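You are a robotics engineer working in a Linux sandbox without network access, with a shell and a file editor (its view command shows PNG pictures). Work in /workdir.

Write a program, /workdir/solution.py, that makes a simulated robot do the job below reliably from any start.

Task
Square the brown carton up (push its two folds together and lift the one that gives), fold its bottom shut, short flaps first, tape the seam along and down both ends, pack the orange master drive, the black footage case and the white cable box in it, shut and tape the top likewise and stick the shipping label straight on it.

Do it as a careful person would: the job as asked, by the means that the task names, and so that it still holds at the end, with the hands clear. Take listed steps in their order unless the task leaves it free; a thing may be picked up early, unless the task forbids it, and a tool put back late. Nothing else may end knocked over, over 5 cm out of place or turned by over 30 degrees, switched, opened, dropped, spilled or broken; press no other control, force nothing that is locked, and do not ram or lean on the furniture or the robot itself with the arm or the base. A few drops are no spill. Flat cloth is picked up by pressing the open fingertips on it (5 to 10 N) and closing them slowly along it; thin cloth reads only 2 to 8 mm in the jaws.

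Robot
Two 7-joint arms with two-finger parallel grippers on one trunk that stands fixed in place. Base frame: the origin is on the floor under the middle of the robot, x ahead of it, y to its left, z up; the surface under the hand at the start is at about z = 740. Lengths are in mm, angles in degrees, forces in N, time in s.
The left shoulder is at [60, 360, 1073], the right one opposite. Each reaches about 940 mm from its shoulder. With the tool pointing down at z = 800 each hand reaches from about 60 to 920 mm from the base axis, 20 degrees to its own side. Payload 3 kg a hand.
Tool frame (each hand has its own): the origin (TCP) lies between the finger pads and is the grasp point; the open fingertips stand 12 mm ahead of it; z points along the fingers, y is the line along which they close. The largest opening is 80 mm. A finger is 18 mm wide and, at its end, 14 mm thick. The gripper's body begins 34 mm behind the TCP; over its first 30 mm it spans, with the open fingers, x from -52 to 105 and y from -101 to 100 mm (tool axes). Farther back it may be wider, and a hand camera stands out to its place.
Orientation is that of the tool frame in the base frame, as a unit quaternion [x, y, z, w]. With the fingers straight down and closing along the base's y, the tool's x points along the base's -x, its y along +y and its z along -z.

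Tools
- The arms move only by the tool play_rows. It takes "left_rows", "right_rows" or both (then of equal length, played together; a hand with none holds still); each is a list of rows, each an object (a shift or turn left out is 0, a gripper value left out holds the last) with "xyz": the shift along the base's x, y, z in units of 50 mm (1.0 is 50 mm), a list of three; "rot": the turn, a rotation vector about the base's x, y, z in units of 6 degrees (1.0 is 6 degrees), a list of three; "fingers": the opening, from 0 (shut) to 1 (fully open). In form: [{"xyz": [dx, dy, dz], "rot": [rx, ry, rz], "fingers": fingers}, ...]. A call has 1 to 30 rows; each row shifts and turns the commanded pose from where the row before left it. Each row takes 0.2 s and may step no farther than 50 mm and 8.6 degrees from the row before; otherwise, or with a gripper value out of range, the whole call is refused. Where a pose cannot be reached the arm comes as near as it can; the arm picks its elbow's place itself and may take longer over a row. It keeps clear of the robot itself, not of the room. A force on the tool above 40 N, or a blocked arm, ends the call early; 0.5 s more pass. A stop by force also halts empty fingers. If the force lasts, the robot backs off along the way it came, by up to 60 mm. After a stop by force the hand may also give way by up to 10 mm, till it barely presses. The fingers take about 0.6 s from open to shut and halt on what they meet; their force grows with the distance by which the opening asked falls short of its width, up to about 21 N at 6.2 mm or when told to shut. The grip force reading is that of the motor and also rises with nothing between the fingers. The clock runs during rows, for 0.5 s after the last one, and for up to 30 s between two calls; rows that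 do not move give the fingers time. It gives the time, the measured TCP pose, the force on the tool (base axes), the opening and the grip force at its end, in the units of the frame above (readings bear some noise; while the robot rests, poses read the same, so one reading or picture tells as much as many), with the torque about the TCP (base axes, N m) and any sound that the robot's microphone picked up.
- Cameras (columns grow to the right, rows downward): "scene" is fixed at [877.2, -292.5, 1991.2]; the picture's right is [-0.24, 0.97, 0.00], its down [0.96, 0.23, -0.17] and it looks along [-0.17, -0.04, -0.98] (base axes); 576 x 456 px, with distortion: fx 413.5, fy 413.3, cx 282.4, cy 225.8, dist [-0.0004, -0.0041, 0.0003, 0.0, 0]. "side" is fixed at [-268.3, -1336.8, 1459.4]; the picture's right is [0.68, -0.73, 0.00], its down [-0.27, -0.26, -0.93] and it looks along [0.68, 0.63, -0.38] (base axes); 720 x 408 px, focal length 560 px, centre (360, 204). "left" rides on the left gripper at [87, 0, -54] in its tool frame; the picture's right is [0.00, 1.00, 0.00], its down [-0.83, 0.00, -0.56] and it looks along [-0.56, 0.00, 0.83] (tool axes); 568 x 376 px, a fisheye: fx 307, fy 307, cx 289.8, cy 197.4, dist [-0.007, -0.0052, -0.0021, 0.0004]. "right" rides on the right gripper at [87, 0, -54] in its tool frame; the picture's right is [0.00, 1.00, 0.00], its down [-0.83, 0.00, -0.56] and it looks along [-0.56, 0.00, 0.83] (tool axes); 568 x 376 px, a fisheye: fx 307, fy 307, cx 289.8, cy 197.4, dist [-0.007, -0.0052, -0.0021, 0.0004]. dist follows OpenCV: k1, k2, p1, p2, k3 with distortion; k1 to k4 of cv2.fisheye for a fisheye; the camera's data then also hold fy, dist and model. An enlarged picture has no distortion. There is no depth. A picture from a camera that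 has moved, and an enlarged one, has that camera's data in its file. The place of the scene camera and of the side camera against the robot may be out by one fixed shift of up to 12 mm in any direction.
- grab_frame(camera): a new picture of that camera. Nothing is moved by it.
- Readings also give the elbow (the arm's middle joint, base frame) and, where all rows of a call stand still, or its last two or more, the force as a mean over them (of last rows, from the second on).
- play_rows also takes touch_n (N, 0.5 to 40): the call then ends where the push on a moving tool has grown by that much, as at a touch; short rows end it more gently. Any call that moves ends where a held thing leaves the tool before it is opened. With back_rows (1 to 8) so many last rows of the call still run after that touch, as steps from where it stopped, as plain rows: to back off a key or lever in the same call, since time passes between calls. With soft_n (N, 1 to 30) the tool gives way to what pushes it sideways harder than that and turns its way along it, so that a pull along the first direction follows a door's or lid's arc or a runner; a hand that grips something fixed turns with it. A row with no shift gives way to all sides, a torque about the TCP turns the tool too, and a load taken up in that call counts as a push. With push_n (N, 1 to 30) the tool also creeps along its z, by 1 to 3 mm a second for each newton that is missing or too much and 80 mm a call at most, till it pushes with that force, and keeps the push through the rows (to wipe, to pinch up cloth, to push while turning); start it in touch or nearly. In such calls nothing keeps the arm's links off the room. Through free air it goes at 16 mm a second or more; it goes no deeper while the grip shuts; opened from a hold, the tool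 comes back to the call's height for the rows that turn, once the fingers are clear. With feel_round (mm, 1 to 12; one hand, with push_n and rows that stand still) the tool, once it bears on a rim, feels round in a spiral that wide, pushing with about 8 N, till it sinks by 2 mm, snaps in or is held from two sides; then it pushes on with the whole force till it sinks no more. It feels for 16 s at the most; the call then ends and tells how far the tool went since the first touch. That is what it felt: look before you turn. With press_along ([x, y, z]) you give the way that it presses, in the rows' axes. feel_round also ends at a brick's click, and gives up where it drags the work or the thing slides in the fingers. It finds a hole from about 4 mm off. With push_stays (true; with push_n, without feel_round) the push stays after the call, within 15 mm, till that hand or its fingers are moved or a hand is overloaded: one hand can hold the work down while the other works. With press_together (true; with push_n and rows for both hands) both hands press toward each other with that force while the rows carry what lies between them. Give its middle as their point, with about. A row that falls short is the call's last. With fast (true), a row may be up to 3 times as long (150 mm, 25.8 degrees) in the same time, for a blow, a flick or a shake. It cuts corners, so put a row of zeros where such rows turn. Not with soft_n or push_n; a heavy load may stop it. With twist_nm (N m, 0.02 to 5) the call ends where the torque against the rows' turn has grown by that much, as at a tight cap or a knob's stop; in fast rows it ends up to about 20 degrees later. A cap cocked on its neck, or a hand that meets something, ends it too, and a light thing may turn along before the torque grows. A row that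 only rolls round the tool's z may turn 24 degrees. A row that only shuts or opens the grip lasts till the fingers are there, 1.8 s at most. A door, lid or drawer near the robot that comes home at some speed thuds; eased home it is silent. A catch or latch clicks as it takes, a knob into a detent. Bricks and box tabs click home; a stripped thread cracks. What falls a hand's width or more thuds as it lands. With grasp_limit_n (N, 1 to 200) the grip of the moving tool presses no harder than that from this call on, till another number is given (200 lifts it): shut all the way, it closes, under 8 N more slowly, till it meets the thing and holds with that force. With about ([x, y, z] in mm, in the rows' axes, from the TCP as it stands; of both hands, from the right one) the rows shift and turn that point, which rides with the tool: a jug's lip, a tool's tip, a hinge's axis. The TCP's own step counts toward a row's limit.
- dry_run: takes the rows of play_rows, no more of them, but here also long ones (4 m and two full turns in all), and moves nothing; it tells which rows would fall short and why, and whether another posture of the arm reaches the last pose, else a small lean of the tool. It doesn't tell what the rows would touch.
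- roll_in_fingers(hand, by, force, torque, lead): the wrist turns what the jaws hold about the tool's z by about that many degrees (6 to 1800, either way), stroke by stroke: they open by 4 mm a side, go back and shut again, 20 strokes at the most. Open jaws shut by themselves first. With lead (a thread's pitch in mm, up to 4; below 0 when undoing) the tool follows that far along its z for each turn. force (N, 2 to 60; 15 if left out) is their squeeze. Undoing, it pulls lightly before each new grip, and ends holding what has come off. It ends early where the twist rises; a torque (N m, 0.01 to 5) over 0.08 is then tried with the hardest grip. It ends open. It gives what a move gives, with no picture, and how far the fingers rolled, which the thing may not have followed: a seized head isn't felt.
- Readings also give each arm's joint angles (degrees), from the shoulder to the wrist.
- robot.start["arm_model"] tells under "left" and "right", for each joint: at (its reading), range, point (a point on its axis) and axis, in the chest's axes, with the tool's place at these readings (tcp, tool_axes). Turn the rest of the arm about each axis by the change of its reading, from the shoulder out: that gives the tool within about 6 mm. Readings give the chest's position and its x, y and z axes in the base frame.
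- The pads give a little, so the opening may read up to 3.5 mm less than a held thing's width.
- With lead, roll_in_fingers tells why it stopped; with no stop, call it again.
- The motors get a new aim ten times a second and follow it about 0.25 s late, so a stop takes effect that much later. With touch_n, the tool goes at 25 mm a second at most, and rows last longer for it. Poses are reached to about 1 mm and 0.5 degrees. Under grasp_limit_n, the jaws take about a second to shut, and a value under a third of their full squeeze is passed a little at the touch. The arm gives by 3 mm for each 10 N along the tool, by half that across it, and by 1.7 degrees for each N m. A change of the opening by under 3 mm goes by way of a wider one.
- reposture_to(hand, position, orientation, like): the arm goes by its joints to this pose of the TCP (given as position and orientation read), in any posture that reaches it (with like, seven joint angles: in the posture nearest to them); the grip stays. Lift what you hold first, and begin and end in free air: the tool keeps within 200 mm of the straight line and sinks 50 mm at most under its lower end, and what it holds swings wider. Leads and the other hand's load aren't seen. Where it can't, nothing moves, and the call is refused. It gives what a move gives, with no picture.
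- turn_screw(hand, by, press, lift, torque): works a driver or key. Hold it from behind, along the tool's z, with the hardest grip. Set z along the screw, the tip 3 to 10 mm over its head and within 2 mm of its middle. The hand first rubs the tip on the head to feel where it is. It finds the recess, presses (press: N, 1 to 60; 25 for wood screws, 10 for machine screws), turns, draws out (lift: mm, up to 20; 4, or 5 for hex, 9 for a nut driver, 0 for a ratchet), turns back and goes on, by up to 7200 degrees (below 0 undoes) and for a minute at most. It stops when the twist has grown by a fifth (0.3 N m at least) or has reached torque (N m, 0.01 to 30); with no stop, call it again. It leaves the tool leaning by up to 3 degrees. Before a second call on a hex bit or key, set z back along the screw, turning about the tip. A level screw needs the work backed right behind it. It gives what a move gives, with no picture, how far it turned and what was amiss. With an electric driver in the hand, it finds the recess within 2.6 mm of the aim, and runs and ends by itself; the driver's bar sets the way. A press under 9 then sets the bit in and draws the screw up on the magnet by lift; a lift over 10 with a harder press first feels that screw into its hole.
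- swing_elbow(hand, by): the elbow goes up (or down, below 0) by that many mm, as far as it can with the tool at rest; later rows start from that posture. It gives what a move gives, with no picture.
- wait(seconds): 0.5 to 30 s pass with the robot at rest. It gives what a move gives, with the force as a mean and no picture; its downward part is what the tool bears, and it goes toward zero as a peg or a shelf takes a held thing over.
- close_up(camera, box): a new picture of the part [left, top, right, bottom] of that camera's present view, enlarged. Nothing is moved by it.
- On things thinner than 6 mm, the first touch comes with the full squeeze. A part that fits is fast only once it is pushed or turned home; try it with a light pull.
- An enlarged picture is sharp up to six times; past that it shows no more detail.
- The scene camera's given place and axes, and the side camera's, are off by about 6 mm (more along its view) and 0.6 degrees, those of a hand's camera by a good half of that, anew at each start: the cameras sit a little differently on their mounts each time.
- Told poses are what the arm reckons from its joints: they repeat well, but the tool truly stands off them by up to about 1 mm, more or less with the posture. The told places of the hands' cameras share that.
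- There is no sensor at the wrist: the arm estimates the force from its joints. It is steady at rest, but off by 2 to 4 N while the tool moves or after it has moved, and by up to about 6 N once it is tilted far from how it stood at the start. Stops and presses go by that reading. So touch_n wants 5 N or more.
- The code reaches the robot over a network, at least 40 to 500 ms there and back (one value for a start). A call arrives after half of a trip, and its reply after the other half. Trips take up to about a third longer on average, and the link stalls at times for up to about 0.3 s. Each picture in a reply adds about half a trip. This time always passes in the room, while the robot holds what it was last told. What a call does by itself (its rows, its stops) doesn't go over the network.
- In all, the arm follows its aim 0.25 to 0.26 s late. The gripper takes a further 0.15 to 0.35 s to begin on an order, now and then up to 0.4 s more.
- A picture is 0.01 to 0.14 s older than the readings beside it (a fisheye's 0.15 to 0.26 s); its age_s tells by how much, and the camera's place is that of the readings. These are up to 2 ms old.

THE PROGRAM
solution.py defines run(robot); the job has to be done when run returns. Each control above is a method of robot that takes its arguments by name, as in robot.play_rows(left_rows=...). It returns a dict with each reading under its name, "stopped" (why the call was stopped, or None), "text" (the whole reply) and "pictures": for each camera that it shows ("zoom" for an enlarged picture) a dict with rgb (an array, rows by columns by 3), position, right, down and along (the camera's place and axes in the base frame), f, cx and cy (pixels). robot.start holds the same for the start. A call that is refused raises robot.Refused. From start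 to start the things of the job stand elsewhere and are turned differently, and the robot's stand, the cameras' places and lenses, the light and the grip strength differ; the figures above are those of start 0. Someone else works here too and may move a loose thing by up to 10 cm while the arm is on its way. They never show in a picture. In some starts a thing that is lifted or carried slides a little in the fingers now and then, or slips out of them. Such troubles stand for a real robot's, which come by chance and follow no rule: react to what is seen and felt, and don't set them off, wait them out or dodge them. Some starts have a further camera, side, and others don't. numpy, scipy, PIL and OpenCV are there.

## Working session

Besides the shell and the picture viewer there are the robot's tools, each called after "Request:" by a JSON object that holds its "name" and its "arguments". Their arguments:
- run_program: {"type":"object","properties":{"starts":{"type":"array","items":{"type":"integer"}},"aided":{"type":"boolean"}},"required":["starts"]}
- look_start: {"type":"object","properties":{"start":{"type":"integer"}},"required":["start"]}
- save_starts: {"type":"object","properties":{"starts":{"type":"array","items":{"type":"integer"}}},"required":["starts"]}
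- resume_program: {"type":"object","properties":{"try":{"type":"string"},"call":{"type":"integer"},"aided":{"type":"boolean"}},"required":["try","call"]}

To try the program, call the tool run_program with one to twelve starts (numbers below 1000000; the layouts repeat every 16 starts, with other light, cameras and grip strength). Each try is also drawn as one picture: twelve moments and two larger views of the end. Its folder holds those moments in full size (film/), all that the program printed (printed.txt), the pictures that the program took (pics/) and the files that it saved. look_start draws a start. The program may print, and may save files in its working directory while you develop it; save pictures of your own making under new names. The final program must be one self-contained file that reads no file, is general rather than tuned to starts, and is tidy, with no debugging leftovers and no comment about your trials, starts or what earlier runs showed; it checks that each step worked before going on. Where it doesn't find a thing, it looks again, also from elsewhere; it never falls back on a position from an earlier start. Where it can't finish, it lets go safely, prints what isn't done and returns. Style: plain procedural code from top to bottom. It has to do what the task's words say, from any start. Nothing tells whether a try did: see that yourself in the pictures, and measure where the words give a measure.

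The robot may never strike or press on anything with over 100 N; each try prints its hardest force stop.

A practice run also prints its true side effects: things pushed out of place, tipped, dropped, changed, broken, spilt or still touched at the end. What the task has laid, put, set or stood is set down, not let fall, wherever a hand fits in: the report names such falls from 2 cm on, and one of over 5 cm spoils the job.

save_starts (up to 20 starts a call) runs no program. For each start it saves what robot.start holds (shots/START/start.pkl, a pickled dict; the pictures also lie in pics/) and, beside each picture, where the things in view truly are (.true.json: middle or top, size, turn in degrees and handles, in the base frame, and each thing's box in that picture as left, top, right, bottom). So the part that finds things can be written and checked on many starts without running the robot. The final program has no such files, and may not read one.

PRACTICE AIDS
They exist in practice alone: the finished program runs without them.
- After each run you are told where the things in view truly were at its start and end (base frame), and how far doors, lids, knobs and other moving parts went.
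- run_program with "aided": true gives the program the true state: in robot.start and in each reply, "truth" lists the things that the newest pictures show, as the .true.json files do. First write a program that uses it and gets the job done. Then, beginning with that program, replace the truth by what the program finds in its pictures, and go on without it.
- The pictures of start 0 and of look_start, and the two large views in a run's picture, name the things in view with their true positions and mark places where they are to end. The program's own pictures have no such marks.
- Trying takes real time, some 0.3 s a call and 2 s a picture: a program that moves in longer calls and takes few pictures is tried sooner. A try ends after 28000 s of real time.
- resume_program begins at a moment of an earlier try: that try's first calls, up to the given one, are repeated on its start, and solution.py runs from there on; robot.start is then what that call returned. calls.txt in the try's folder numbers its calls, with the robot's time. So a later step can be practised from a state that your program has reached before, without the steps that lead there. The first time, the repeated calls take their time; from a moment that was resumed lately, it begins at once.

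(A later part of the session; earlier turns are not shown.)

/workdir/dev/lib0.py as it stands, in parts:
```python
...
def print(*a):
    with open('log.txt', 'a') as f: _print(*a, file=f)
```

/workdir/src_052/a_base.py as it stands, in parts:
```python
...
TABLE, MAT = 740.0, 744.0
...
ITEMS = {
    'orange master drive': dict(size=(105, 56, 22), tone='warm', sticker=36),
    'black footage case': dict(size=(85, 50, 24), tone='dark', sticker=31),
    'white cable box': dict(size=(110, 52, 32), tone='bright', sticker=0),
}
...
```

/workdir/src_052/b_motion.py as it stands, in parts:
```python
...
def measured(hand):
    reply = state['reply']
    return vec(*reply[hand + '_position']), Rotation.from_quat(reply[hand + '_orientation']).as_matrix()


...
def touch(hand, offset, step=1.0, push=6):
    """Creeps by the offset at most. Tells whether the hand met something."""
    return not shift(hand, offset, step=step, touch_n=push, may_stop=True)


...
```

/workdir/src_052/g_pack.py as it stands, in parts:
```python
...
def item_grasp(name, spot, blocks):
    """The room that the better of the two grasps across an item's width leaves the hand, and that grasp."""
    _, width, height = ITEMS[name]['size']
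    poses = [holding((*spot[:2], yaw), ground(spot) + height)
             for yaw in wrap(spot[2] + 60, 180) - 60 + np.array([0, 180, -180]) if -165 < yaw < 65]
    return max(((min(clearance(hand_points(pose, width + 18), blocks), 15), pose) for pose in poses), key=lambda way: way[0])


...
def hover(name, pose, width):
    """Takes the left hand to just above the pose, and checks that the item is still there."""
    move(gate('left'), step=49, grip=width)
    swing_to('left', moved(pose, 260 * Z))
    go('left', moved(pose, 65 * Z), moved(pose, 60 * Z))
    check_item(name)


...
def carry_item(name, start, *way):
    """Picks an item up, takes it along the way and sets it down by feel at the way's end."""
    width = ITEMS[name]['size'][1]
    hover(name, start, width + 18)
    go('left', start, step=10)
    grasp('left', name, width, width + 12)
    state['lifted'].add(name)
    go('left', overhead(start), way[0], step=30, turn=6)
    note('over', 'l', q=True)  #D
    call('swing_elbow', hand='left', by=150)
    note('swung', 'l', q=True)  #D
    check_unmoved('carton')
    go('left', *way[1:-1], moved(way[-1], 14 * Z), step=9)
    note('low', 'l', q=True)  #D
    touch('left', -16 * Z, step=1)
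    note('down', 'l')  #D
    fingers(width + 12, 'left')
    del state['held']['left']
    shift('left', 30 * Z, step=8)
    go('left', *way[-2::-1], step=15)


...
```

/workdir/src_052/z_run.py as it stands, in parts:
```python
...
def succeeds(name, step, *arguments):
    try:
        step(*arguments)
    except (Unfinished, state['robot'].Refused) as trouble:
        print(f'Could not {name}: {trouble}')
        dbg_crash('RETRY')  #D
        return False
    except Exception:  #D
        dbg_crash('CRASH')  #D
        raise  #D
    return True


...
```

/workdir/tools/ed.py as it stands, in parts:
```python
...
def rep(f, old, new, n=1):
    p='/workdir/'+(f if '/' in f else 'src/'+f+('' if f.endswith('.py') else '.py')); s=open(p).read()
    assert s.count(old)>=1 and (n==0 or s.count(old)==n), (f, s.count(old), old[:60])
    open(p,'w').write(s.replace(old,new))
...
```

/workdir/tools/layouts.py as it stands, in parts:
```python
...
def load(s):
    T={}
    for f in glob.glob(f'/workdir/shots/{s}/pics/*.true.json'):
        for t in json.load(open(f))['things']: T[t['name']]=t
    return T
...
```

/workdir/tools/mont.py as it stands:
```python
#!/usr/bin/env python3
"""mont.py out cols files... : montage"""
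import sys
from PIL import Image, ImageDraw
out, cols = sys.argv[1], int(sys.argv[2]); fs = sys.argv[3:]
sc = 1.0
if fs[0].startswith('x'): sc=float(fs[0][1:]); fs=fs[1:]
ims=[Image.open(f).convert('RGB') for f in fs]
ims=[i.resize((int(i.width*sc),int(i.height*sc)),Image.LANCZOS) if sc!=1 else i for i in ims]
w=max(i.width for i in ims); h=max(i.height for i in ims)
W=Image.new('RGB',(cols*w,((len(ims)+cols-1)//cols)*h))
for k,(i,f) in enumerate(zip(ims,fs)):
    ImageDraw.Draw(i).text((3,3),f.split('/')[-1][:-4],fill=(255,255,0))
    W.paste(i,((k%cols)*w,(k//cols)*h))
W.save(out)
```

View /workdir/pics/m.png

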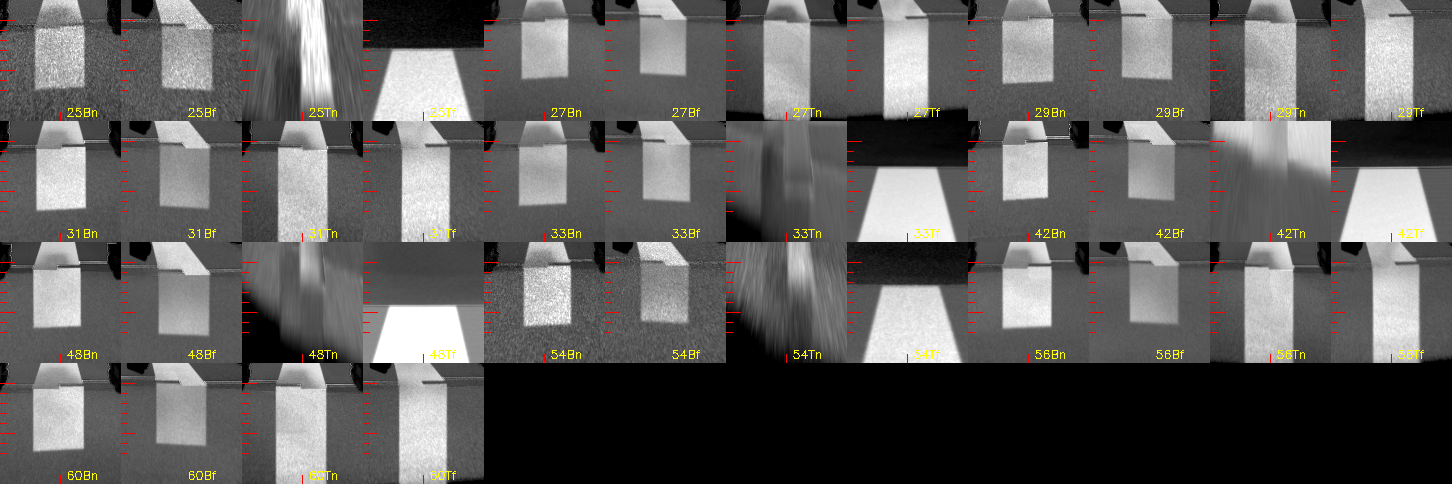

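```bash
cd /workdir && grep -H SHIFTED runs/053_*/log.txt runs/047_*/log.txt | sed 's/runs\///; s/\/log.txt://' | cut -c1-150; grep -E "over|swung" runs/053_start29/log.txt | cut -c1-120 | head; head -5 runs/053_start29/calls.txt; ls runs/053_start29 | head -80 | tr '\n' ' '
```

```text
053_start25   [85-86] SHIFTED orange master drive by 7,6,0 to 435,-58,755 yaw 125.0 tilt 0
053_start25   [86-87] SHIFTED orange master drive by 66,52,0 to 501,-6,755 yaw 125.0 tilt 0
053_start25   [185-186] SHIFTED red tape gun by 4,-2,0 to 558,-668,773 yaw 11.0 tilt 0
053_start25   [358-359] SHIFTED black footage case by 24,38,0 to 648,158,756 yaw 117.0 tilt 0
053_start25   [413-414] SHIFTED orange master drive by 73,-64,0 to 582,-300,759 yaw 97.0 tilt 0
053_start25   [413-414] SHIFTED black footage case by 75,-66,0 to 583,-300,782 yaw -83.0 tilt 0
053_start25   [413-414] SHIFTED white cable box by 73,-66,0 to 582,-301,810 yaw 97.0 tilt 0
053_start25   [423-424] SHIFTED orange master drive by 2,-4,-1 to 584,-304,758 yaw 98.0 tilt 0
053_start25   [423-424] SHIFTED black footage case by 2,-4,-1 to 585,-304,781 yaw -83.0 tilt 0
053_start25   [424-425] SHIFTED white cable box by 1,-7,-1 to 583,-308,809 yaw 96.0 tilt 0
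053_start25   [425-426] SHIFTED orange master drive by -2,3,1 to 582,-301,759 yaw 96.0 tilt 0
053_start25   [425-426] SHIFTED white cable box by -1,6,1 to 582,-302,810 yaw 96.0 tilt 0
053_start25   [442-443] SHIFTED orange master drive by -61,-17,0 to 521,-318,759 yaw -158.0 tilt 0
053_start25   [442-443] SHIFTED black footage case by -64,-13,1 to 521,-317,782 yaw 22.0 tilt 0
053_start25   [442-443] SHIFTED white cable box by -60,-17,0 to 522,-319,810 yaw -158.0 tilt 0
053_start25   [478-479] SHIFTED red tape gun by 4,-1,0 to 554,-677,773 yaw 17.0 tilt 0
053_start25   [496-497] SHIFTED orange master drive by 3,-2,-1 to 524,-320,758 yaw -157.0 tilt 0
053_start25   [496-497] SHIFTED black footage case by 3,-2,-1 to 524,-319,781 yaw 23.0 tilt 0
053_start25   [539-540] SHIFTED orange master drive by 69,13,0 to 593,-307,758 yaw -180.0 tilt 0
053_start25   [539-540] SHIFTED black footage case by 70,13,0 to 594,-306,781 yaw 0.0 tilt 0
053_start25   [539-540] SHIFTED white cable box by 72,12,-1 to 594,-307,809 yaw -180.0 tilt 0
053_start25   [553-554] SHIFTED shipping label by 3,0,12 to 638,-10,831 yaw -90.0 tilt 6
053_start25   [573-574] SHIFTED shipping label by -6,0,-14 to 591,-252,851 yaw -90.0 tilt 0
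053_start27   [125-126] SHIFTED red tape gun by 4,0,0 to 557,-650,773 yaw 9.0 tilt 0
053_start27   [223-224] SHIFTED orange master drive by 6,0,0 to 426,216,751 yaw -96.0 tilt 0
053_start27   [296-297] SHIFTED white cable box by -22,8,0 to 509,95,760 yaw 118.0 tilt 0
053_start27   [328-329] SHIFTED orange master drive by 64,-54,0 to 583,-282,759 yaw 99.0 tilt 0
053_start27   [328-329] SHIFTED black footage case by 58,-49,0 to 579,-281,782 yaw 99.0 tilt 0
053_start27   [328-329] SHIFTED white cable box by 59,-49,0 to 579,-281,810 yaw 99.0 tilt 0
053_start27   [357-358] SHIFTED orange master drive by -65,-36,0 to 518,-318,759 yaw -158.0 tilt 0
053_start27   [357-358] SHIFTED black footage case by -61,-42,0 to 518,-323,782 yaw -159.0 tilt 0
053_start27   [357-358] SHIFTED white cable box by -61,-42,0 to 518,-323,810 yaw -159.0 tilt 0
053_start27   [392-393] SHIFTED red tape gun by 5,0,0 to 562,-648,773 yaw 10.0 tilt 0
053_start27   [450-451] SHIFTED orange master drive by 73,27,-1 to 591,-291,758 yaw 180.0 tilt 0
053_start27   [450-451] SHIFTED black footage case by 71,28,-1 to 589,-295,781 yaw 180.0 tilt 0
053_start27   [450-451] SHIFTED white cable box by 71,28,-1 to 589,-295,809 yaw 179.0 tilt 0
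053_start27   [464-465] SHIFTED shipping label by 4,0,12 to 640,5,831 yaw -90.0 tilt 13
053_start27   [465-466] SHIFTED shipping label by 0,0,4 to 640,5,835 yaw -90.0 tilt 6
053_start27   [484-485] SHIFTED shipping label by -6,0,-14 to 589,-237,851 yaw -90.0 tilt 0
053_start29   [328-329] SHIFTED orange master drive by 32,-43,0 to 551,-274,759 yaw 100.0 tilt 0
053_start29   [328-329] SHIFTED black footage case by 34,-44,0 to 553,-274,782 yaw -80.0 tilt 0
053_start29   [328-329] SHIFTED white cable box by 34,-43,1 to 552,-273,810 yaw 100.0 tilt 0
053_start29   [357-358] SHIFTED orange master drive by -85,-73,0 to 466,-347,759 yaw -159.0 tilt 0
053_start29   [357-358] SHIFTED black footage case by -87,-71,0 to 466,-345,782 yaw 22.0 tilt 0
053_start29   [357-358] SHIFTED white cable box by -86,-73,0 to 466,-346,810 yaw -158.0 tilt 0
053_start29   [450-451] SHIFTED orange master drive by 86,53,0 to 552,-294,759 yaw 179.0 tilt 0
053_start29   [450-451] SHIFTED black footage case by 86,53,0 to 552,-292,782 yaw 0.0 tilt 0
053_start29   [450-451] SHIFTED white cable box by 86,53,-1 to 552,-293,809 yaw 180.0 tilt 0
053_start29   [464-465] SHIFTED shipping label by 2,0,12 to 587,40,831 yaw -90.0 tilt 8
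053_start29   [484-485] SHIFTED shipping label by -6,0,-15 to 551,-235,849 yaw -90.0 tilt 0
053_start31   [124-125] SHIFTED red tape gun by 5,0,0 to 609,-566,773 yaw 11.0 tilt 0
053_start31   [126-127] SHIFTED red tape gun by -6,-10,0 to 603,-576,773 yaw 12.0 tilt 0
053_start31   [148-149] SHIFTED red tape gun by 4,-2,0 to 607,-578,773 yaw 13.0 tilt 0
053_start31   [308-309] SHIFTED orange master drive by 31,-43,0 to 583,-244,759 yaw -78.0 tilt 0
053_start31   [308-309] SHIFTED black footage case by 30,-42,0 to 582,-244,782 yaw 102.0 tilt 0
053_start31   [308-309] SHIFTED white cable box by 30,-41,-3 to 582,-243,810 yaw 103.0 tilt 0
053_start31   [337-338] SHIFTED orange master drive by -20,-53,0 to 563,-297,759 yaw 21.0 tilt 0
053_start31   [337-338] SHIFTED black footage case by -19,-54,0 to 563,-298,782 yaw -158.0 tilt 0
053_start31   [337-338] SHIFTED white cable box by -19,-54,0 to 563,-297,810 yaw -158.0 tilt 0
053_start31   [372-373] SHIFTED red tape gun by 4,-1,0 to 610,-570,773 yaw 12.0 tilt 0
053_start31   [434-435] SHIFTED shipping label by 5,0,10 to 690,90,829 yaw -90.0 tilt 0
053_start31   [435-436] SHIFTED shipping label by 2,0,4 to 692,90,833 yaw -90.0 tilt 0
053_start31   [454-455] SHIFTED shipping label by -6,-3,-15 to 542,-248,849 yaw -68.0 tilt 0
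053_start33   [244-245] SHIFTED orange master drive by -32,27,0 to 444,18,755 yaw -83.0 tilt 0
053_start33   [298-299] SHIFTED black footage case by -42,16,0 to 486,170,756 yaw -98.0 tilt 0
053_start33   [353-354] SHIFTED orange master drive by 26,-47,0 to 553,-271,759 yaw 100.0 tilt 0
053_start33   [353-354] SHIFTED black footage case by 27,-48,0 to 554,-271,782 yaw 101.0 tilt 0
053_start33   [353-354] SHIFTED white cable box by 26,-47,0 to 553,-271,810 yaw -80.0 tilt 0
053_start33   [382-383] SHIFTED orange master drive by -88,-76,-1 to 465,-347,758 yaw -158.0 tilt 0
053_start33   [382-383] SHIFTED black footage case by -89,-75,-1 to 465,-346,781 yaw -158.0 tilt 0
053_start33   [382-383] SHIFTED white cable box by -89,-76,-1 to 464,-347,809 yaw 22.0 tilt 0
053_start33   [430-431] SHIFTED black footage case by 0,-4,0 to 465,-350,781 yaw -157.0 tilt 0
053_start33   [432-433] SHIFTED orange master drive by 0,-4,0 to 465,-351,758 yaw -158.0 tilt 0
053_start33   [433-434] SHIFTED white cable box by 0,-4,0 to 464,-351,809 yaw 23.0 tilt 0
053_start33   [480-481] SHIFTED orange master drive by 84,57,0 to 549,-294,758 yaw 180.0 tilt 0
053_start33   [480-481] SHIFTED black footage case by 85,56,0 to 550,-294,781 yaw -180.0 tilt 0
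053_start33   [480-481] SHIFTED white cable box by 85,57,0 to 549,-294,809 yaw 0.0 tilt 0
053_start33   [494-495] SHIFTED shipping label by 4,0,11 to 589,40,830 yaw -90.0 tilt 0
053_start33   [495-496] SHIFTED shipping label by 2,0,3 to 591,40,833 yaw -90.0 tilt 0
053_start33   [514-515] SHIFTED shipping label by -6,0,-15 to 553,-237,849 yaw -90.0 tilt 0
053_start42   [141-142] SHIFTED red tape gun by 5,1,0 to 599,-502,773 yaw 9.0 tilt 0
053_start42   [229-230] SHIFTED orange master drive by 13,20,0 to 661,329,755 yaw -78.0 tilt 0
053_start42   [323-324] SHIFTED orange master drive by -3,-10,-3 to 580,-182,759 yaw 110.0 tilt 0
053_start42   [323-324] SHIFTED black footage case by -2,-13,0 to 582,-184,782 yaw 109.0 tilt 0
053_start42   [323-324] SHIFTED white cable box by -1,-11,0 to 582,-182,810 yaw -71.0 tilt 0
053_start42   [339-340] SHIFTED orange master drive by 3,-2,-1 to 583,-184,758 yaw 109.0 tilt 0
053_start42   [352-353] SHIFTED orange master drive by -28,-118,1 to 555,-302,759 yaw -157.0 tilt 0
053_start42   [352-353] SHIFTED black footage case by -25,-117,0 to 557,-301,782 yaw -158.0 tilt 0
053_start42   [352-353] SHIFTED white cable box by -27,-118,0 to 555,-300,810 yaw 22.0 tilt 0
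053_start42   [388-389] SHIFTED red tape gun by 4,0,-1 to 601,-505,773 yaw 10.0 tilt 0
053_start42   [389-390] SHIFTED red tape gun by -20,-21,0 to 581,-526,773 yaw 14.0 tilt 0
053_start42   [426-427] SHIFTED red tape gun by 4,2,0 to 601,-504,773 yaw 10.0 tilt 0
053_start42   [427-428] SHIFTED red tape gun by 2,-3,0 to 603,-507,773 yaw 10.0 tilt 0
053_start42   [444-445] SHIFTED orange master drive by 3,-2,-1 to 558,-304,758 yaw -157.0 tilt 0
053_start42   [444-445] SHIFTED white cable box by 3,-2,-1 to 558,-302,809 yaw 22.0 tilt 0
053_start42   [488-489] SHIFTED shipping label by 4,0,11 to 684,152,830 yaw -90.0 tilt 0
053_start42   [489-490] SHIFTED shipping label by 2,0,3 to 686,152,833 yaw -90.0 tilt 0
053_start42   [508-509] SHIFTED shipping label by -5,-2,-14 to 537,-250,850 yaw -67.0 tilt 0
053_start48   [251-252] SHIFTED black footage case by -22,39,0 to 637,272,756 yaw -94.0 tilt 0
053_start48   [306-307] SHIFTED orange master drive by 14,-39,0 to 585,-225,759 yaw 105.0 tilt 0
053_start48   [306-307] SHIFTED black footage case by 18,-41,0 to 587,-225,782 yaw 105.0 tilt 0
053_start48   [306-307] SHIFTED white cable box by 13,-38,0 to 584,-225,810 yaw 104.0 tilt 0
053_start48   [335-336] SHIFTED orange master drive by 9,-56,0 to 594,-281,759 yaw -165.0 tilt 0
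053_start48   [335-336] SHIFTED black footage case by 6,-54,0 to 593,-279,782 yaw -165.0 tilt 0
053_start48   [335-336] SHIFTED white cable box by 10,-57,0 to 594,-282,810 yaw -166.0 tilt 0
053_start48   [432-433] SHIFTED shipping label by 6,0,11 to 732,108,830 yaw -90.0 tilt 11
053_start48   [448-449] SHIFTED black footage case by 1,4,-1 to 594,-275,781 yaw -165.0 tilt 0
053_start48   [452-453] SHIFTED orange master drive by 2,3,-1 to 596,-278,758 yaw -165.0 tilt 0
053_start48   [452-453] SHIFTED shipping label by -5,-2,-14 to 579,-226,850 yaw -75.0 tilt 0
053_start48   [459-460] SHIFTED white cable box by 2,3,-1 to 596,-279,809 yaw -166.0 tilt 0
053_start54   [142-143] SHIFTED red tape gun by 5,1,0 to 645,-565,773 yaw 9.0 tilt 0
053_start54   [330-331] SHIFTED orange master drive by 15,-54,0 to 582,-243,759 yaw -77.0 tilt 0
053_start54   [330-331] SHIFTED black footage case by 13,-52,0 to 580,-242,782 yaw -77.0 tilt 0
053_start54   [330-331] SHIFTED white cable box by 15,-53,-2 to 582,-242,810 yaw -77.0 tilt 0
053_start54   [359-360] SHIFTED orange master drive by 13,-38,0 to 595,-281,759 yaw 14.0 tilt 0
053_start54   [359-360] SHIFTED black footage case by 15,-41,0 to 595,-283,782 yaw 15.0 tilt 0
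053_start54   [359-360] SHIFTED white cable box by 13,-39,0 to 595,-281,810 yaw 15.0 tilt 0
053_start54   [394-395] SHIFTED red tape gun by 6,1,0 to 648,-564,773 yaw 10.0 tilt 0
053_start54   [456-457] SHIFTED shipping label by 4,0,11 to 734,89,830 yaw -91.0 tilt 0
053_start54   [457-458] SHIFTED shipping label by 2,0,3 to 736,89,833 yaw -91.0 tilt 0
053_start54   [476-477] SHIFTED shipping label by -7,-1,-14 to 581,-227,850 yaw -75.0 tilt 0
053_start56   [141-142] SHIFTED red tape gun by 6,1,0 to 610,-515,773 yaw 9.0 tilt 0
053_start56   [302-303] SHIFTED orange master drive by 7,-20,0 to 584,-195,759 yaw 108.0 tilt 0
053_start56   [302-303] SHIFTED black footage case by 2,-20,0 to 582,-197,782 yaw 108.0 tilt 0
053_start56   [302-303] SHIFTED white cable box by 5,-18,-1 to 583,-195,810 yaw 108.0 tilt 0
053_start56   [331-332] SHIFTED orange master drive by -20,-98,0 to 564,-293,759 yaw -158.0 tilt 0
053_start56   [331-332] SHIFTED black footage case by -16,-99,0 to 566,-296,782 yaw -158.0 tilt 0
053_start56   [331-332] SHIFTED white cable box by -18,-100,0 to 565,-295,810 yaw -158.0 tilt 0
053_start56   [366-367] SHIFTED red tape gun by 5,1,0 to 613,-516,773 yaw 11.0 tilt 0
053_start56   [386-387] SHIFTED orange master drive by 2,-3,-1 to 566,-296,758 yaw -159.0 tilt 0
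053_start56   [423-424] SHIFTED shipping label by 4,0,12 to 689,140,831 yaw -90.0 tilt 0
053_start56   [443-444] SHIFTED shipping label by -5,-1,-12 to 548,-246,850 yaw -71.0 tilt 0
053_start60   [245-246] SHIFTED black footage case by -79,66,0 to 467,140,756 yaw -176.0 tilt 0
053_start60   [299-300] SHIFTED orange master drive by 2,-1,-3 to 539,-215,759 yaw 32.0 tilt 0
053_start60   [300-301] SHIFTED orange master drive by 42,-60,0 to 581,-275,759 yaw -80.0 tilt 0
053_start60   [300-301] SHIFTED black footage case by 44,-59,0 to 581,-274,782 yaw 99.0 tilt 0
053_start60   [300-301] SHIFTED white cable box by 46,-59,-1 to 582,-273,810 yaw 100.0 tilt 0
053_start60   [329-330] SHIFTED orange master drive by -67,-51,0 to 514,-326,759 yaw 22.0 tilt 0
053_start60   [329-330] SHIFTED black footage case by -67,-52,0 to 514,-326,782 yaw -158.0 tilt 0
053_start60   [329-330] SHIFTED white cable box by -69,-52,0 to 513,-325,810 yaw -157.0 tilt 0
053_start60   [422-423] SHIFTED orange master drive by 78,32,-1 to 592,-294,758 yaw 0.0 tilt 0
053_start60   [422-423] SHIFTED black footage case by 77,32,-1 to 591,-294,781 yaw 180.0 tilt 0
053_start60   [422-423] SHIFTED white cable box by 78,32,-1 to 591,-293,809 yaw -179.0 tilt 0
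053_start60   [436-437] SHIFTED shipping label by 4,0,11 to 631,42,830 yaw -89.0 tilt 0
053_start60   [437-438] SHIFTED shipping label by 3,0,3 to 634,42,833 yaw -89.0 tilt 0
053_start60   [456-457] SHIFTED shipping label by -6,1,-15 to 590,-236,850 yaw -90.0 tilt 0
047_start23   [124-125] SHIFTED red tape gun by 4,1,0 to 558,-665,773 yaw 10.0 tilt 0
047_start23   [205-206] SHIFTED orange master drive by -23,-9,0 to 427,-59,755 yaw -88.0 tilt 0
047_start23   [309-310] SHIFTED orange master drive by 72,-58,0 to 580,-295,759 yaw 96.0 tilt 0
047_start23   [309-310] SHIFTED black footage case by 74,-61,0 to 582,-296,782 yaw 97.0 tilt 0
047_start23   [309-310] SHIFTED white cable box by 76,-60,-1 to 584,-295,810 yaw 97.0 tilt 0
047_start23   [338-339] SHIFTED orange master drive by -65,-26,0 to 515,-321,759 yaw -159.0 tilt 0
047_start23   [338-339] SHIFTED black footage case by -67,-24,-1 to 515,-320,781 yaw -158.0 tilt 0
047_start23   [338-339] SHIFTED white cable box by -70,-23,-1 to 514,-318,809 yaw -158.0 tilt 0
047_start23   [372-373] SHIFTED red tape gun by 4,1,0 to 559,-665,773 yaw 10.0 tilt 0
047_start23   [429-430] SHIFTED shipping label by 3,0,12 to 638,-10,831 yaw -90.0 tilt 12
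047_start23   [449-450] SHIFTED shipping label by -6,-2,-14 to 494,-267,850 yaw -68.0 tilt 0
047_start25   [182-183] SHIFTED red tape gun by 3,-2,0 to 557,-668,773 yaw 11.0 tilt 0
047_start25   [318-319] SHIFTED black footage case by 21,37,0 to 645,157,756 yaw 117.0 tilt 0
047_start25   [367-368] SHIFTED orange master drive by 74,-57,0 to 582,-295,759 yaw 98.0 tilt 0
047_start25   [367-368] SHIFTED black footage case by 79,-61,-2 to 586,-296,782 yaw -83.0 tilt 0
047_start25   [367-368] SHIFTED white cable box by 77,-61,0 to 584,-296,810 yaw 97.0 tilt 0
047_start25   [377-378] SHIFTED orange master drive by 1,-5,0 to 583,-300,759 yaw 98.0 tilt 0
047_start25   [377-378] SHIFTED black footage case by 1,-6,0 to 587,-302,782 yaw -82.0 tilt 0
047_start25   [377-378] SHIFTED white cable box by 1,-5,0 to 585,-301,810 yaw 98.0 tilt 0
047_start25   [379-380] SHIFTED black footage case by -1,4,0 to 586,-298,782 yaw -84.0 tilt 0
047_start25   [383-384] SHIFTED orange master drive by 0,5,-1 to 583,-295,758 yaw 96.0 tilt 0
047_start25   [383-384] SHIFTED white cable box by 0,5,-1 to 585,-296,809 yaw 96.0 tilt 0
047_start25   [396-397] SHIFTED orange master drive by -65,-26,1 to 518,-321,759 yaw -157.0 tilt 0
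047_start25   [396-397] SHIFTED black footage case by -68,-19,0 to 518,-317,782 yaw 22.0 tilt 0
047_start25   [396-397] SHIFTED white cable box by -67,-23,0 to 518,-319,809 yaw -158.0 tilt 0
047_start25   [431-432] SHIFTED red tape gun by 3,-3,0 to 557,-672,773 yaw 13.0 tilt 0
047_start25   [432-434] SHIFTED red tape gun by -11,-23,0 to 546,-695,773 yaw 17.0 tilt 0
047_start25   [472-473] SHIFTED orange master drive by -4,-1,-1 to 514,-322,758 yaw -158.0 tilt 0
047_start25   [473-474] SHIFTED black footage case by -4,0,-1 to 514,-317,781 yaw 21.0 tilt 0
047_start25   [473-474] SHIFTED white cable box by -4,0,0 to 514,-319,809 yaw -159.0 tilt 0
047_start25   [552-553] SHIFTED red tape gun by 1,-4,0 to 557,-676,773 yaw 14.0 tilt 0
047_start25   [569-570] SHIFTED white cable box by 4,0,0 to 518,-319,809 yaw -158.0 tilt 0
047_start27   [124-125] SHIFTED red tape gun by 5,0,0 to 558,-650,773 yaw 10.0 tilt 0
047_start27   [126-127] SHIFTED red tape gun by -11,-12,0 to 547,-662,773 yaw 13.0 tilt 0
047_start27   [147-148] SHIFTED red tape gun by 4,1,0 to 551,-661,773 yaw 13.0 tilt 0
047_start27   [230-231] SHIFTED red tape gun by 7,1,0 to 563,-647,773 yaw 10.0 tilt 0
047_start27   [313-314] SHIFTED red tape gun by 6,1,0 to 567,-645,773 yaw 11.0 tilt 0
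047_start27   [337-338] SHIFTED red tape gun by -47,-174,-327 to 553,-663,773 yaw 22.0 tilt 0
047_start29   [328-329] SHIFTED red tape gun by 4,1,0 to 509,-614,773 yaw 10.0 tilt 0
047_start29   [479-480] SHIFTED orange master drive by 34,-42,0 to 553,-272,759 yaw 101.0 tilt 0
047_start29   [479-480] SHIFTED black footage case by 35,-40,0 to 553,-270,782 yaw -79.0 tilt 0
047_start29   [479-480] SHIFTED white cable box by 34,-42,0 to 553,-271,810 yaw 100.0 tilt 0
047_start29   [491-492] SHIFTED black footage case by -1,-4,-1 to 552,-274,781 yaw -79.0 tilt 0
047_start29   [491-492] SHIFTED white cable box by -1,-4,-1 to 552,-275,809 yaw 100.0 tilt 0
047_start29   [508-509] SHIFTED orange master drive by -85,-73,0 to 468,-345,759 yaw -158.0 tilt 0
047_start29   [508-509] SHIFTED black footage case by -86,-71,1 to 466,-345,782 yaw 22.0 tilt 0
047_start29   [508-509] SHIFTED white cable box by -84,-70,1 to 468,-345,810 yaw -159.0 tilt 0
047_start29   [560-561] SHIFTED black footage case by 3,-2,-1 to 469,-347,781 yaw 22.0 tilt 0
047_start29   [678-679] SHIFTED shipping label by 4,0,11 to 589,40,830 yaw -90.0 tilt 0
047_start29   [679-680] SHIFTED shipping label by 2,0,3 to 591,40,833 yaw -90.0 tilt 0
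047_start29   [698-699] SHIFTED shipping label by -7,-2,-17 to 487,-275,849 yaw -68.0 tilt 0
047_start31   [123-124] SHIFTED red tape gun by 5,-1,0 to 609,-567,773 yaw 11.0 tilt 0
047_start31   [146-147] SHIFTED red tape gun by 221,-164,38 to 602,-504,1065 yaw 114.0 tilt 91
047_start31   [147-160] SHIFTED red tape gun by 48,22,-272 to 650,-482,793 yaw -158.0 tilt 90
047_start31   [163-164] SHIFTED red tape gun by 2,-4,0 to 652,-486,793 yaw -157.0 tilt 90
047_start31   [187-188] SHIFTED red tape gun by 2,-4,0 to 655,-490,793 yaw -156.0 tilt 90
047_start31   [211-212] SHIFTED red tape gun by 1,-4,0 to 656,-494,793 yaw -155.0 tilt 90
047_start33   [237-238] SHIFTED orange master drive by -33,28,0 to 443,19,755 yaw -83.0 tilt 0
047_start33   [286-287] SHIFTED black footage case by -42,15,0 to 486,169,756 yaw -98.0 tilt 0
047_start33   [335-336] SHIFTED orange master drive by 31,-43,0 to 553,-272,759 yaw 100.0 tilt 0
047_start33   [335-336] SHIFTED black footage case by 33,-43,0 to 554,-271,782 yaw 100.0 tilt 0
047_start33   [335-336] SHIFTED white cable box by 33,-44,1 to 554,-272,810 yaw -80.0 tilt 0
047_start33   [364-365] SHIFTED orange master drive by -89,-75,0 to 464,-347,759 yaw -159.0 tilt 0
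047_start33   [364-365] SHIFTED black footage case by -90,-74,0 to 464,-345,782 yaw -158.0 tilt 0
047_start33   [364-365] SHIFTED white cable box by -89,-74,0 to 465,-346,810 yaw 22.0 tilt 0
047_start33   [455-456] SHIFTED shipping label by 4,0,11 to 589,40,830 yaw -90.0 tilt 0
047_start33   [456-457] SHIFTED shipping label by 3,0,3 to 592,40,833 yaw -90.0 tilt 0
047_start33   [476-477] SHIFTED shipping label by -1,-1,-10 to 585,38,819 yaw -91.0 tilt 1
047_start33   [487-488] SHIFTED shipping label by 4,0,11 to 589,38,830 yaw -91.0 tilt 0
047_start33   [488-489] SHIFTED shipping label by 2,0,3 to 591,38,833 yaw -91.0 tilt 0
047_start33   [507-508] SHIFTED shipping label by -7,-3,-17 to 485,-281,849 yaw -68.0 tilt 0
047_start42   [140-141] SHIFTED red tape gun by 7,1,0 to 601,-502,773 yaw 9.0 tilt 0
047_start42   [221-222] SHIFTED orange master drive by 14,20,0 to 662,329,755 yaw -78.0 tilt 1
047_start42   [307-308] SHIFTED orange master drive by -4,-10,-2 to 581,-182,759 yaw 110.0 tilt 0
047_start42   [307-308] SHIFTED black footage case by -4,-12,0 to 581,-183,782 yaw 110.0 tilt 0
047_start42   [307-308] SHIFTED white cable box by 1,-13,1 to 584,-181,810 yaw -71.0 tilt 0
047_start42   [336-337] SHIFTED orange master drive by -26,-121,0 to 555,-303,759 yaw -157.0 tilt 0
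047_start42   [336-337] SHIFTED black footage case by -25,-120,0 to 556,-303,782 yaw -158.0 tilt 0
047_start42   [336-337] SHIFTED white cable box by -30,-118,0 to 554,-299,810 yaw 22.0 tilt 0
047_start42   [370-371] SHIFTED red tape gun by 5,1,0 to 603,-503,773 yaw 10.0 tilt 0
047_start42   [453-454] SHIFTED red tape gun by 6,0,0 to 607,-504,773 yaw 10.0 tilt 0
047_start42   [472-473] SHIFTED white cable box by 3,-2,-1 to 557,-301,809 yaw 23.0 tilt 0
047_start42   [536-537] SHIFTED red tape gun by 6,1,0 to 611,-504,773 yaw 10.0 tilt 0
047_start42   [593-594] SHIFTED shipping label by 4,0,11 to 684,152,830 yaw -90.0 tilt 0
047_start42   [594-595] SHIFTED shipping label by 2,0,3 to 686,152,833 yaw -90.0 tilt 0
047_start42   [613-614] SHIFTED shipping label by -6,-3,-14 to 536,-251,850 yaw -67.0 tilt 0
047_start48   [322-323] SHIFTED black footage case by -22,37,0 to 637,270,756 yaw -94.0 tilt 0
047_start50   [291-292] SHIFTED orange master drive by 36,-64,0 to 584,-273,759 yaw 99.0 tilt 0
047_start50   [291-292] SHIFTED black footage case by 48,-68,0 to 591,-271,782 yaw -81.0 tilt 0
047_start50   [291-292] SHIFTED white cable box by 37,-63,-2 to 584,-272,810 yaw -81.0 tilt 0
047_start50   [320-321] SHIFTED orange master drive by -17,-24,-1 to 567,-297,758 yaw -160.0 tilt 0
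047_start50   [320-321] SHIFTED black footage case by -28,-19,-1 to 563,-290,781 yaw 21.0 tilt 0
047_start50   [320-321] SHIFTED white cable box by -18,-25,-1 to 566,-297,809 yaw 21.0 tilt 0
047_start50   [411-412] SHIFTED shipping label by 3,0,11 to 688,40,830 yaw -90.0 tilt 0
047_start50   [412-413] SHIFTED shipping label by 3,0,3 to 691,40,833 yaw -90.0 tilt 0
047_start50   [431-432] SHIFTED shipping label by -6,-2,-15 to 543,-246,849 yaw -69.0 tilt 0
047_start52   [122-123] SHIFTED red tape gun by 5,1,0 to 709,-565,773 yaw 9.0 tilt 0
047_start52   [294-295] SHIFTED orange master drive by -30,-117,0 to 596,-245,759 yaw -77.0 tilt 0
047_start52   [294-295] SHIFTED black footage case by -26,-118,0 to 598,-244,782 yaw -77.0 tilt 0
047_start52   [294-295] SHIFTED white cable box by -29,-116,-1 to 596,-244,810 yaw 103.0 tilt 0
047_start52   [323-324] SHIFTED orange master drive by 14,-29,0 to 610,-274,759 yaw 10.0 tilt 0
047_start52   [323-324] SHIFTED black footage case by 11,-28,0 to 609,-272,782 yaw 10.0 tilt 0
047_start52   [323-324] SHIFTED white cable box by 12,-30,0 to 608,-274,810 yaw -170.0 tilt 0
047_start52   [357-358] SHIFTED red tape gun by 4,0,0 to 712,-566,773 yaw 10.0 tilt 0
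047_start52   [374-375] SHIFTED white cable box by 3,-2,-1 to 611,-276,809 yaw -170.0 tilt 0
047_start52   [414-415] SHIFTED shipping label by 3,0,12 to 788,90,831 yaw -90.0 tilt 11
047_start52   [434-435] SHIFTED shipping label by -6,-1,-15 to 602,-215,849 yaw -80.0 tilt 0
== 5 turn the carton over [call 214] t=527.2 real=628
[266] over |l 526,-243,981 F3,0,-4 o56 q47,49,10,58,-8,76,-3 fb90 lb90 rw88 
[267] swung |l 526,-243,981 F2,0,-4 o56 q47,48,10,58,-8,76,-3 fb90 lb90 rw88 
[289] over |l 527,-243,980 F2,-1,-1 o50 q50,48,4,58,-3,75,-4 fb90 lb90 rw88 
[290] swung |l 527,-243,980 F1,0,-1 o50 q50,48,4,59,-3,75,-4 fb90 lb90 rw88 
[311] over |l 526,-243,980 F2,-1,-2 o51 q44,49,14,59,-11,75,-1 fb90 lb90 rw88 
[312] swung |l 526,-243,981 F2,-0,-1 o51 q44,48,14,59,-11,75,-1 fb90 lb90 rw88 
1 4.7 s play_rows
2 7.5 s reposture_to
3 9.6 s reposture_to
4 10.1 s grab_frame
5 15.0 s play_rows
calls.txt film film.png fit004.jpg fit020.jpg fit021.jpg fit022.jpg fit023.jpg fit024.jpg fit025.jpg fit026.jpg fit040.jpg fit041.jpg fit042.jpg fit043.jpg fit044.jpg fit045.jpg fit058.jpg fit059.jpg fit060.jpg fit061.jpg fit062.jpg fit063.jpg fit087.jpg fit088.jpg fit104.jpg fit105.jpg fit123.jpg fit134.jpg fit151.jpg fit152.jpg fit153.jpg fit198.jpg fit219.jpg fit239.jpg fit240.jpg fit241.jpg fit242.jpg fit243.jpg fit244.jpg fit255.jpg fit256.jpg fit257.jpg fit258.jpg fit259.jpg fit279.jpg fit280.jpg fit281.jpg fit282.jpg fit302.jpg fit303.jpg fit304.jpg fit324.jpg fit335.jpg fit353.jpg fit364.jpg fit381.jpg fit382.jpg fit383.jpg fit428.jpg fit444.jpg fit459.jpg fit460.jpg fit471.jpg fit499.jpg log.txt pics printed.txt solution.py state0.pkl state1.pkl state10.pkl state11.pkl state2.pkl state3.pkl state4.pkl state5.pkl state6.pkl state7.pkl state8.pkl 
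```

```bash
cd /workdir && grep -E "^spot|^drag|bared|moved mean|not where" runs/053_*/log.txt runs/041_start25/log.txt | sed 's/runs\///; s/\/log.txt://' | cut -c1-140; grep -B3 -A3 "bared" runs/041_start25/log.txt | cut -c1-160 | head -20; grep -h "hand sees" runs/053_*/log.txt | awk '{print $3}' | sort | head -8 | tr '\n' ' '
```

```text
053_start25spot orange master drive [ 420.3 -107.6   34.9] [428.1 -63.3  34.9] 15 15
053_start25spot orange master drive [500.4  -6.1  34.7] [477.    2.5  34.7] 7 15
053_start25spot orange master drive [485.   -9.2  31.5] [480.7  15.4  31.5] 15 15
053_start25spot black footage case [628.6 123.   27. ] [651.1 162.   27. ] -16 30
053_start25drag black footage case [628.6 123.   27. ] [651.1 162.   27. ] -60 0
053_start27spot white cable box [532.8  86.9  29.6] [509.3  95.4  29.6] -7 30
053_start27drag white cable box [532.8  86.9  29.6] [509.3  95.4  29.6] 0 0
053_start33spot orange master drive [475.4  -9.3   7.6] [441.   19.7   7.6] -11 30
053_start33drag orange master drive [475.4  -9.3   7.6] [441.   19.7   7.6] 0 -12
053_start33spot black footage case [528.8 154.2  -8.1] [486.5 169.6  -8.1] -20 30
053_start33drag black footage case [528.8 154.2  -8.1] [486.5 169.6  -8.1] -30 -12
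053_start42spot orange master drive [647.2 307.6  12.5] [659.7 329.2  12.5] -4 30
053_start42drag orange master drive [647.2 307.6  12.5] [659.7 329.2  12.5] -30 0
053_start48spot black footage case [661.1 233.   -4. ] [638.6 272.   -4. ] -15 30
053_start48drag black footage case [661.1 233.   -4. ] [638.6 272.   -4. ] -30 0
053_start54spot orange master drive [555.6  31.2   1.7] [521.1  60.1   1.7] 15 15
053_start60spot black footage case [541.9  74.5 -95.6] [461.4 142.  -95.6] -28 30
053_start60drag black footage case [541.9  74.5 -95.6] [461.4 142.  -95.6] 0 -12
041_start25spot orange master drive [ 420.5 -107.9   34.9] [428.3 -63.5  34.9] 15 15
041_start25RETRY [29] Unfinished('the orange master drive is not where it was found') check_item:1111 < carry_item:1123 < move_item_aside:11
041_start25spot orange master drive [499.1 -33.2  32.4] [491.3  11.2  32.4] 14 15
041_start25spot black footage case [622.5 139.4  27.4] [645.  178.3  27.4] -16 30
041_start25drag black footage case [622.5 139.4  27.4] [645.  178.3  27.4] -60 0
0.81 0.91 0.91 0.92 0.93 0.93 0.94 0.94 
```

```bash
cd /workdir && ls runs | head -8; ls runs/001*/pics runs/002*/pics | head -40 | tr '\n' ' '
```

```text
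002_start2
003_start2
004_start2
005_start2
006_start2
007_start2
008_start2
009_start2
runs/002_start2/pics: 000_left.json 000_left.png 000_right.json 000_right.png 000_scene.json 000_scene.png 000_side.json 000_side.png 001_zoom.json 001_zoom.png 002_zoom.json 002_zoom.png 003_zoom.json 003_zoom.png 004_zoom.json 004_zoom.png 005_zoom.json 005_zoom.png 006_zoom.json 006_zoom.png 007_zoom.json 007_zoom.png 008_zoom.json 008_zoom.png 009_zoom.json 009_zoom.png 010_zoom.json 010_zoom.png 011_zoom.json 011_zoom.png ls: cannot access 'runs/001*/pics': No such file or directory
```

```bash
cd /workdir && python3 tools/mont.py pics/m.png 4 x0.45 runs/002_start2/pics/0*_zoom.png
```

```text
(no output)
```

View /workdir/pics/m.png

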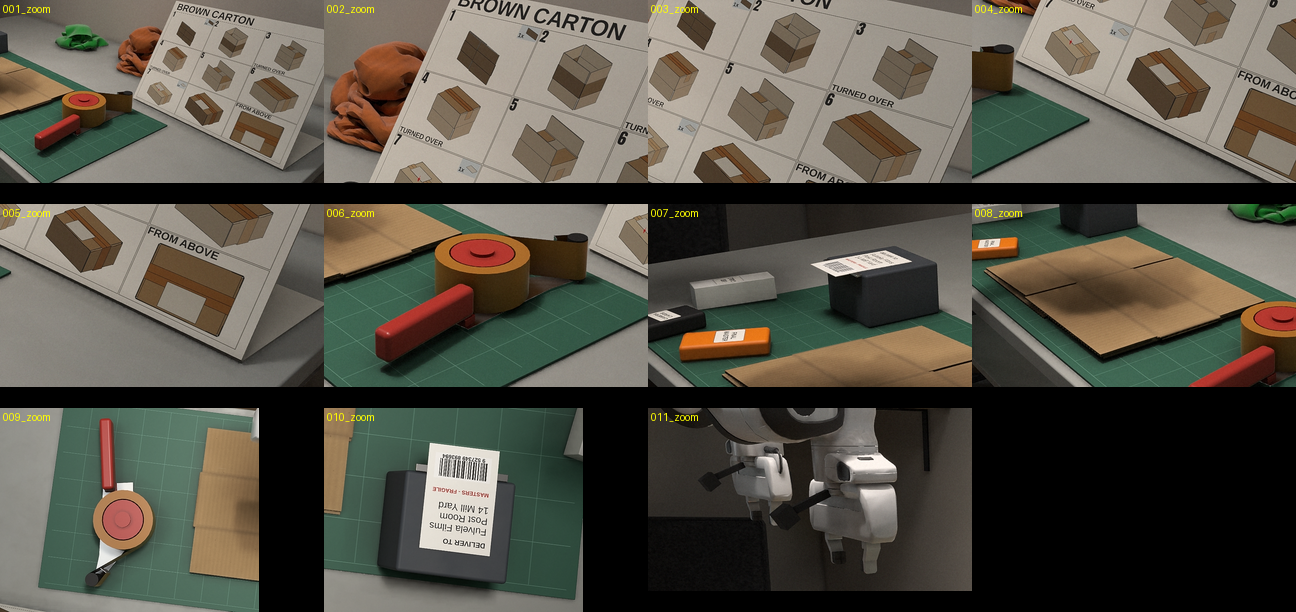

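```bash
cd /workdir && python3 - <<'E'
import json,glob
f=glob.glob('shots/2/pics/*scene.true.json')[0]
d=json.load(open(f)); d=d if isinstance(d,list) else d.get('things',d)
for t in d:
    if t['name'] in('shipping label','white cable box','red tape gun','brown carton') or 'goal' in t['name']: print(t)
print([t['name'] for t in d if 'carton' not in t['name']])
E
cat tools/ed.py
```

```text
{'name': 'brown carton', 'centre': [580.0, -185.0, 746.0], 'size': [240.0, 101.0, 4.0], 'yaw': -90.0, 'tilt': 0, 'foot_top_z': [744.0, 747.0]}
{'name': 'white cable box', 'centre': [568.0, 217.0, 759.0], 'size': [52.0, 110.0, 32.0], 'yaw': 79.0, 'tilt': 6, 'foot_top_z': [740.0, 779.0], 'box': [483, 202, 516, 244]}
{'name': 'shipping label', 'centre': [685.0, 40.0, 819.0], 'size': [76.0, 114.0, 0.0], 'yaw': -90.0, 'tilt': 0, 'foot_top_z': [818.0, 820.0], 'box': [427, 234, 458, 278]}
['orange master drive', 'black footage case', 'white cable box', 'shipping label', 'green packing mat', 'label feeder']
"""from ed import *: rep(file, old, new) / span(file, start, end, new)"""
def rep(f, old, new, n=1):
    p='/workdir/'+(f if '/' in f else 'src/'+f+('' if f.endswith('.py') else '.py')); s=open(p).read()
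    assert s.count(old)>=1 and (n==0 or s.count(old)==n), (f, s.count(old), old[:60])
    open(p,'w').write(s.replace(old,new))
def span(f, start, end, new):
    p='/workdir/'+(f if '/' in f else 'src/'+f+('' if f.endswith('.py') else '.py')); s=open(p).read()
    a=s.index(start); b=s.index(end,a+1) if end else len(s)
    open(p,'w').write(s[:a]+new+s[b:])
```

```bash
cd /workdir && PYTHONPATH=tools:$PYTHONPATH python3 - <<'E'
from ed import *
rep('g_pack', """    width = ITEMS[name]['size'][1]
    hover(name, start, width + 18)""", """    _, width, height = ITEMS[name]['size']
    hover(name, start, width + 18)""")
rep('g_pack', """    touch('left', -16 * Z, step=1)
""", """    touch('left', (TABLE + height - 3 - measured('left')[0][2]) * Z)
""")
rep('z_run', "print(f'Could not {name}: {trouble}')", "print(f'An attempt to {name} failed: {trouble}')")
rep('z_run', """                return
""", """                return
    print('Done: the carton is packed, taped and labelled.')
""")
E
tail -12 runs/052_start31/log.txt | cut -c1-200; grep -hE "\] (low|down) \|l" runs/053_start{29,56}/log.txt | cut -c1-70
```

```text
   LOOK AGAIN tape gun
   [200] LOW handle 0.09
RETRY [200] Unfinished('the tape gun is not to be seen') looks:476 < find_gun:569 < ready_gun:1150 < tape_test:1736 < succeeds:1603
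[200] then |l 150,740,1120 F0,0,0 q-76,-30,-1,141,-0,69,-1 |r 594,-410,1130 F1,0,0 q-38,11,37,95,-7,96,0 bb47 fb48 lb91 rb91 rw88 
[210] carton 590.2,-273.5,14.1,1.6 c0.28 yaw 14.0 
   [210] LOW handle 0.23
   LOOK AGAIN tape gun
   [212] LOW handle 0.12
   LOOK AGAIN tape gun
   [214] LOW handle 0.10
RETRY [214] Unfinished('the tape gun is not to be seen') looks:476 < find_gun:569 < ready_gun:1150 < tape_test:1736 < succeeds:1603
[214] then |l 150,740,1120 F-0,0,-0 q-75,-30,-1,141,-1,69,-1 |r 594,-410,1131 F0,2,-0 q-38,11,37,95,-7,96,0 bb47 fb48 lb91 rb91 rw88 
[269] low |l 524,-239,782 F2,-0,-3 o56 q48,66,8,56,-9,64,-2 bb90 fb90 
[270] down |l 524,-240,769 d1,-1,2 F-1,1,2 o56 bb90 fb90 lb90 rb90 rw8
[292] low |l 524,-239,806 F1,-1,-2 o50 q50,62,4,58,-4,65,-4 bb90 fb90 
[293] down |l 524,-239,792 d1,0,2 F1,2,3 o50 bb90 fb90 lb90 rb90 rw88 
[314] low |l 523,-239,839 F2,-0,-2 o51 q45,60,12,59,-12,68,-1 bb90 fb9
[315] down |l 523,-239,825 d-0,0,2 F1,1,4 o51 bb90 fb90 lb90 rb90 rw88
[243] low |l 583,-186,783 F-2,-1,1 o56 q42,65,7,58,-8,63,-9 bb90 fb90 
[244] down |l 583,-186,769 F-1,-1,2 o56 bb90 fb90 lb90 rb90 rw88 
[266] low |l 584,-186,806 F-1,-2,1 o50 q49,62,-5,59,4,65,-13 bb90 fb90
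[267] down |l 584,-186,792 d1,-0,2 F-1,-2,5 o50 bb90 fb90 lb90 rb90 rw
[288] low |l 583,-186,838 F-0,-1,2 o50 q40,59,11,60,-11,68,-8 bb90 fb9
[289] down |l 584,-186,824 F-0,-3,5 o50 bb90 fb90 lb90 rb90 rw88 
```

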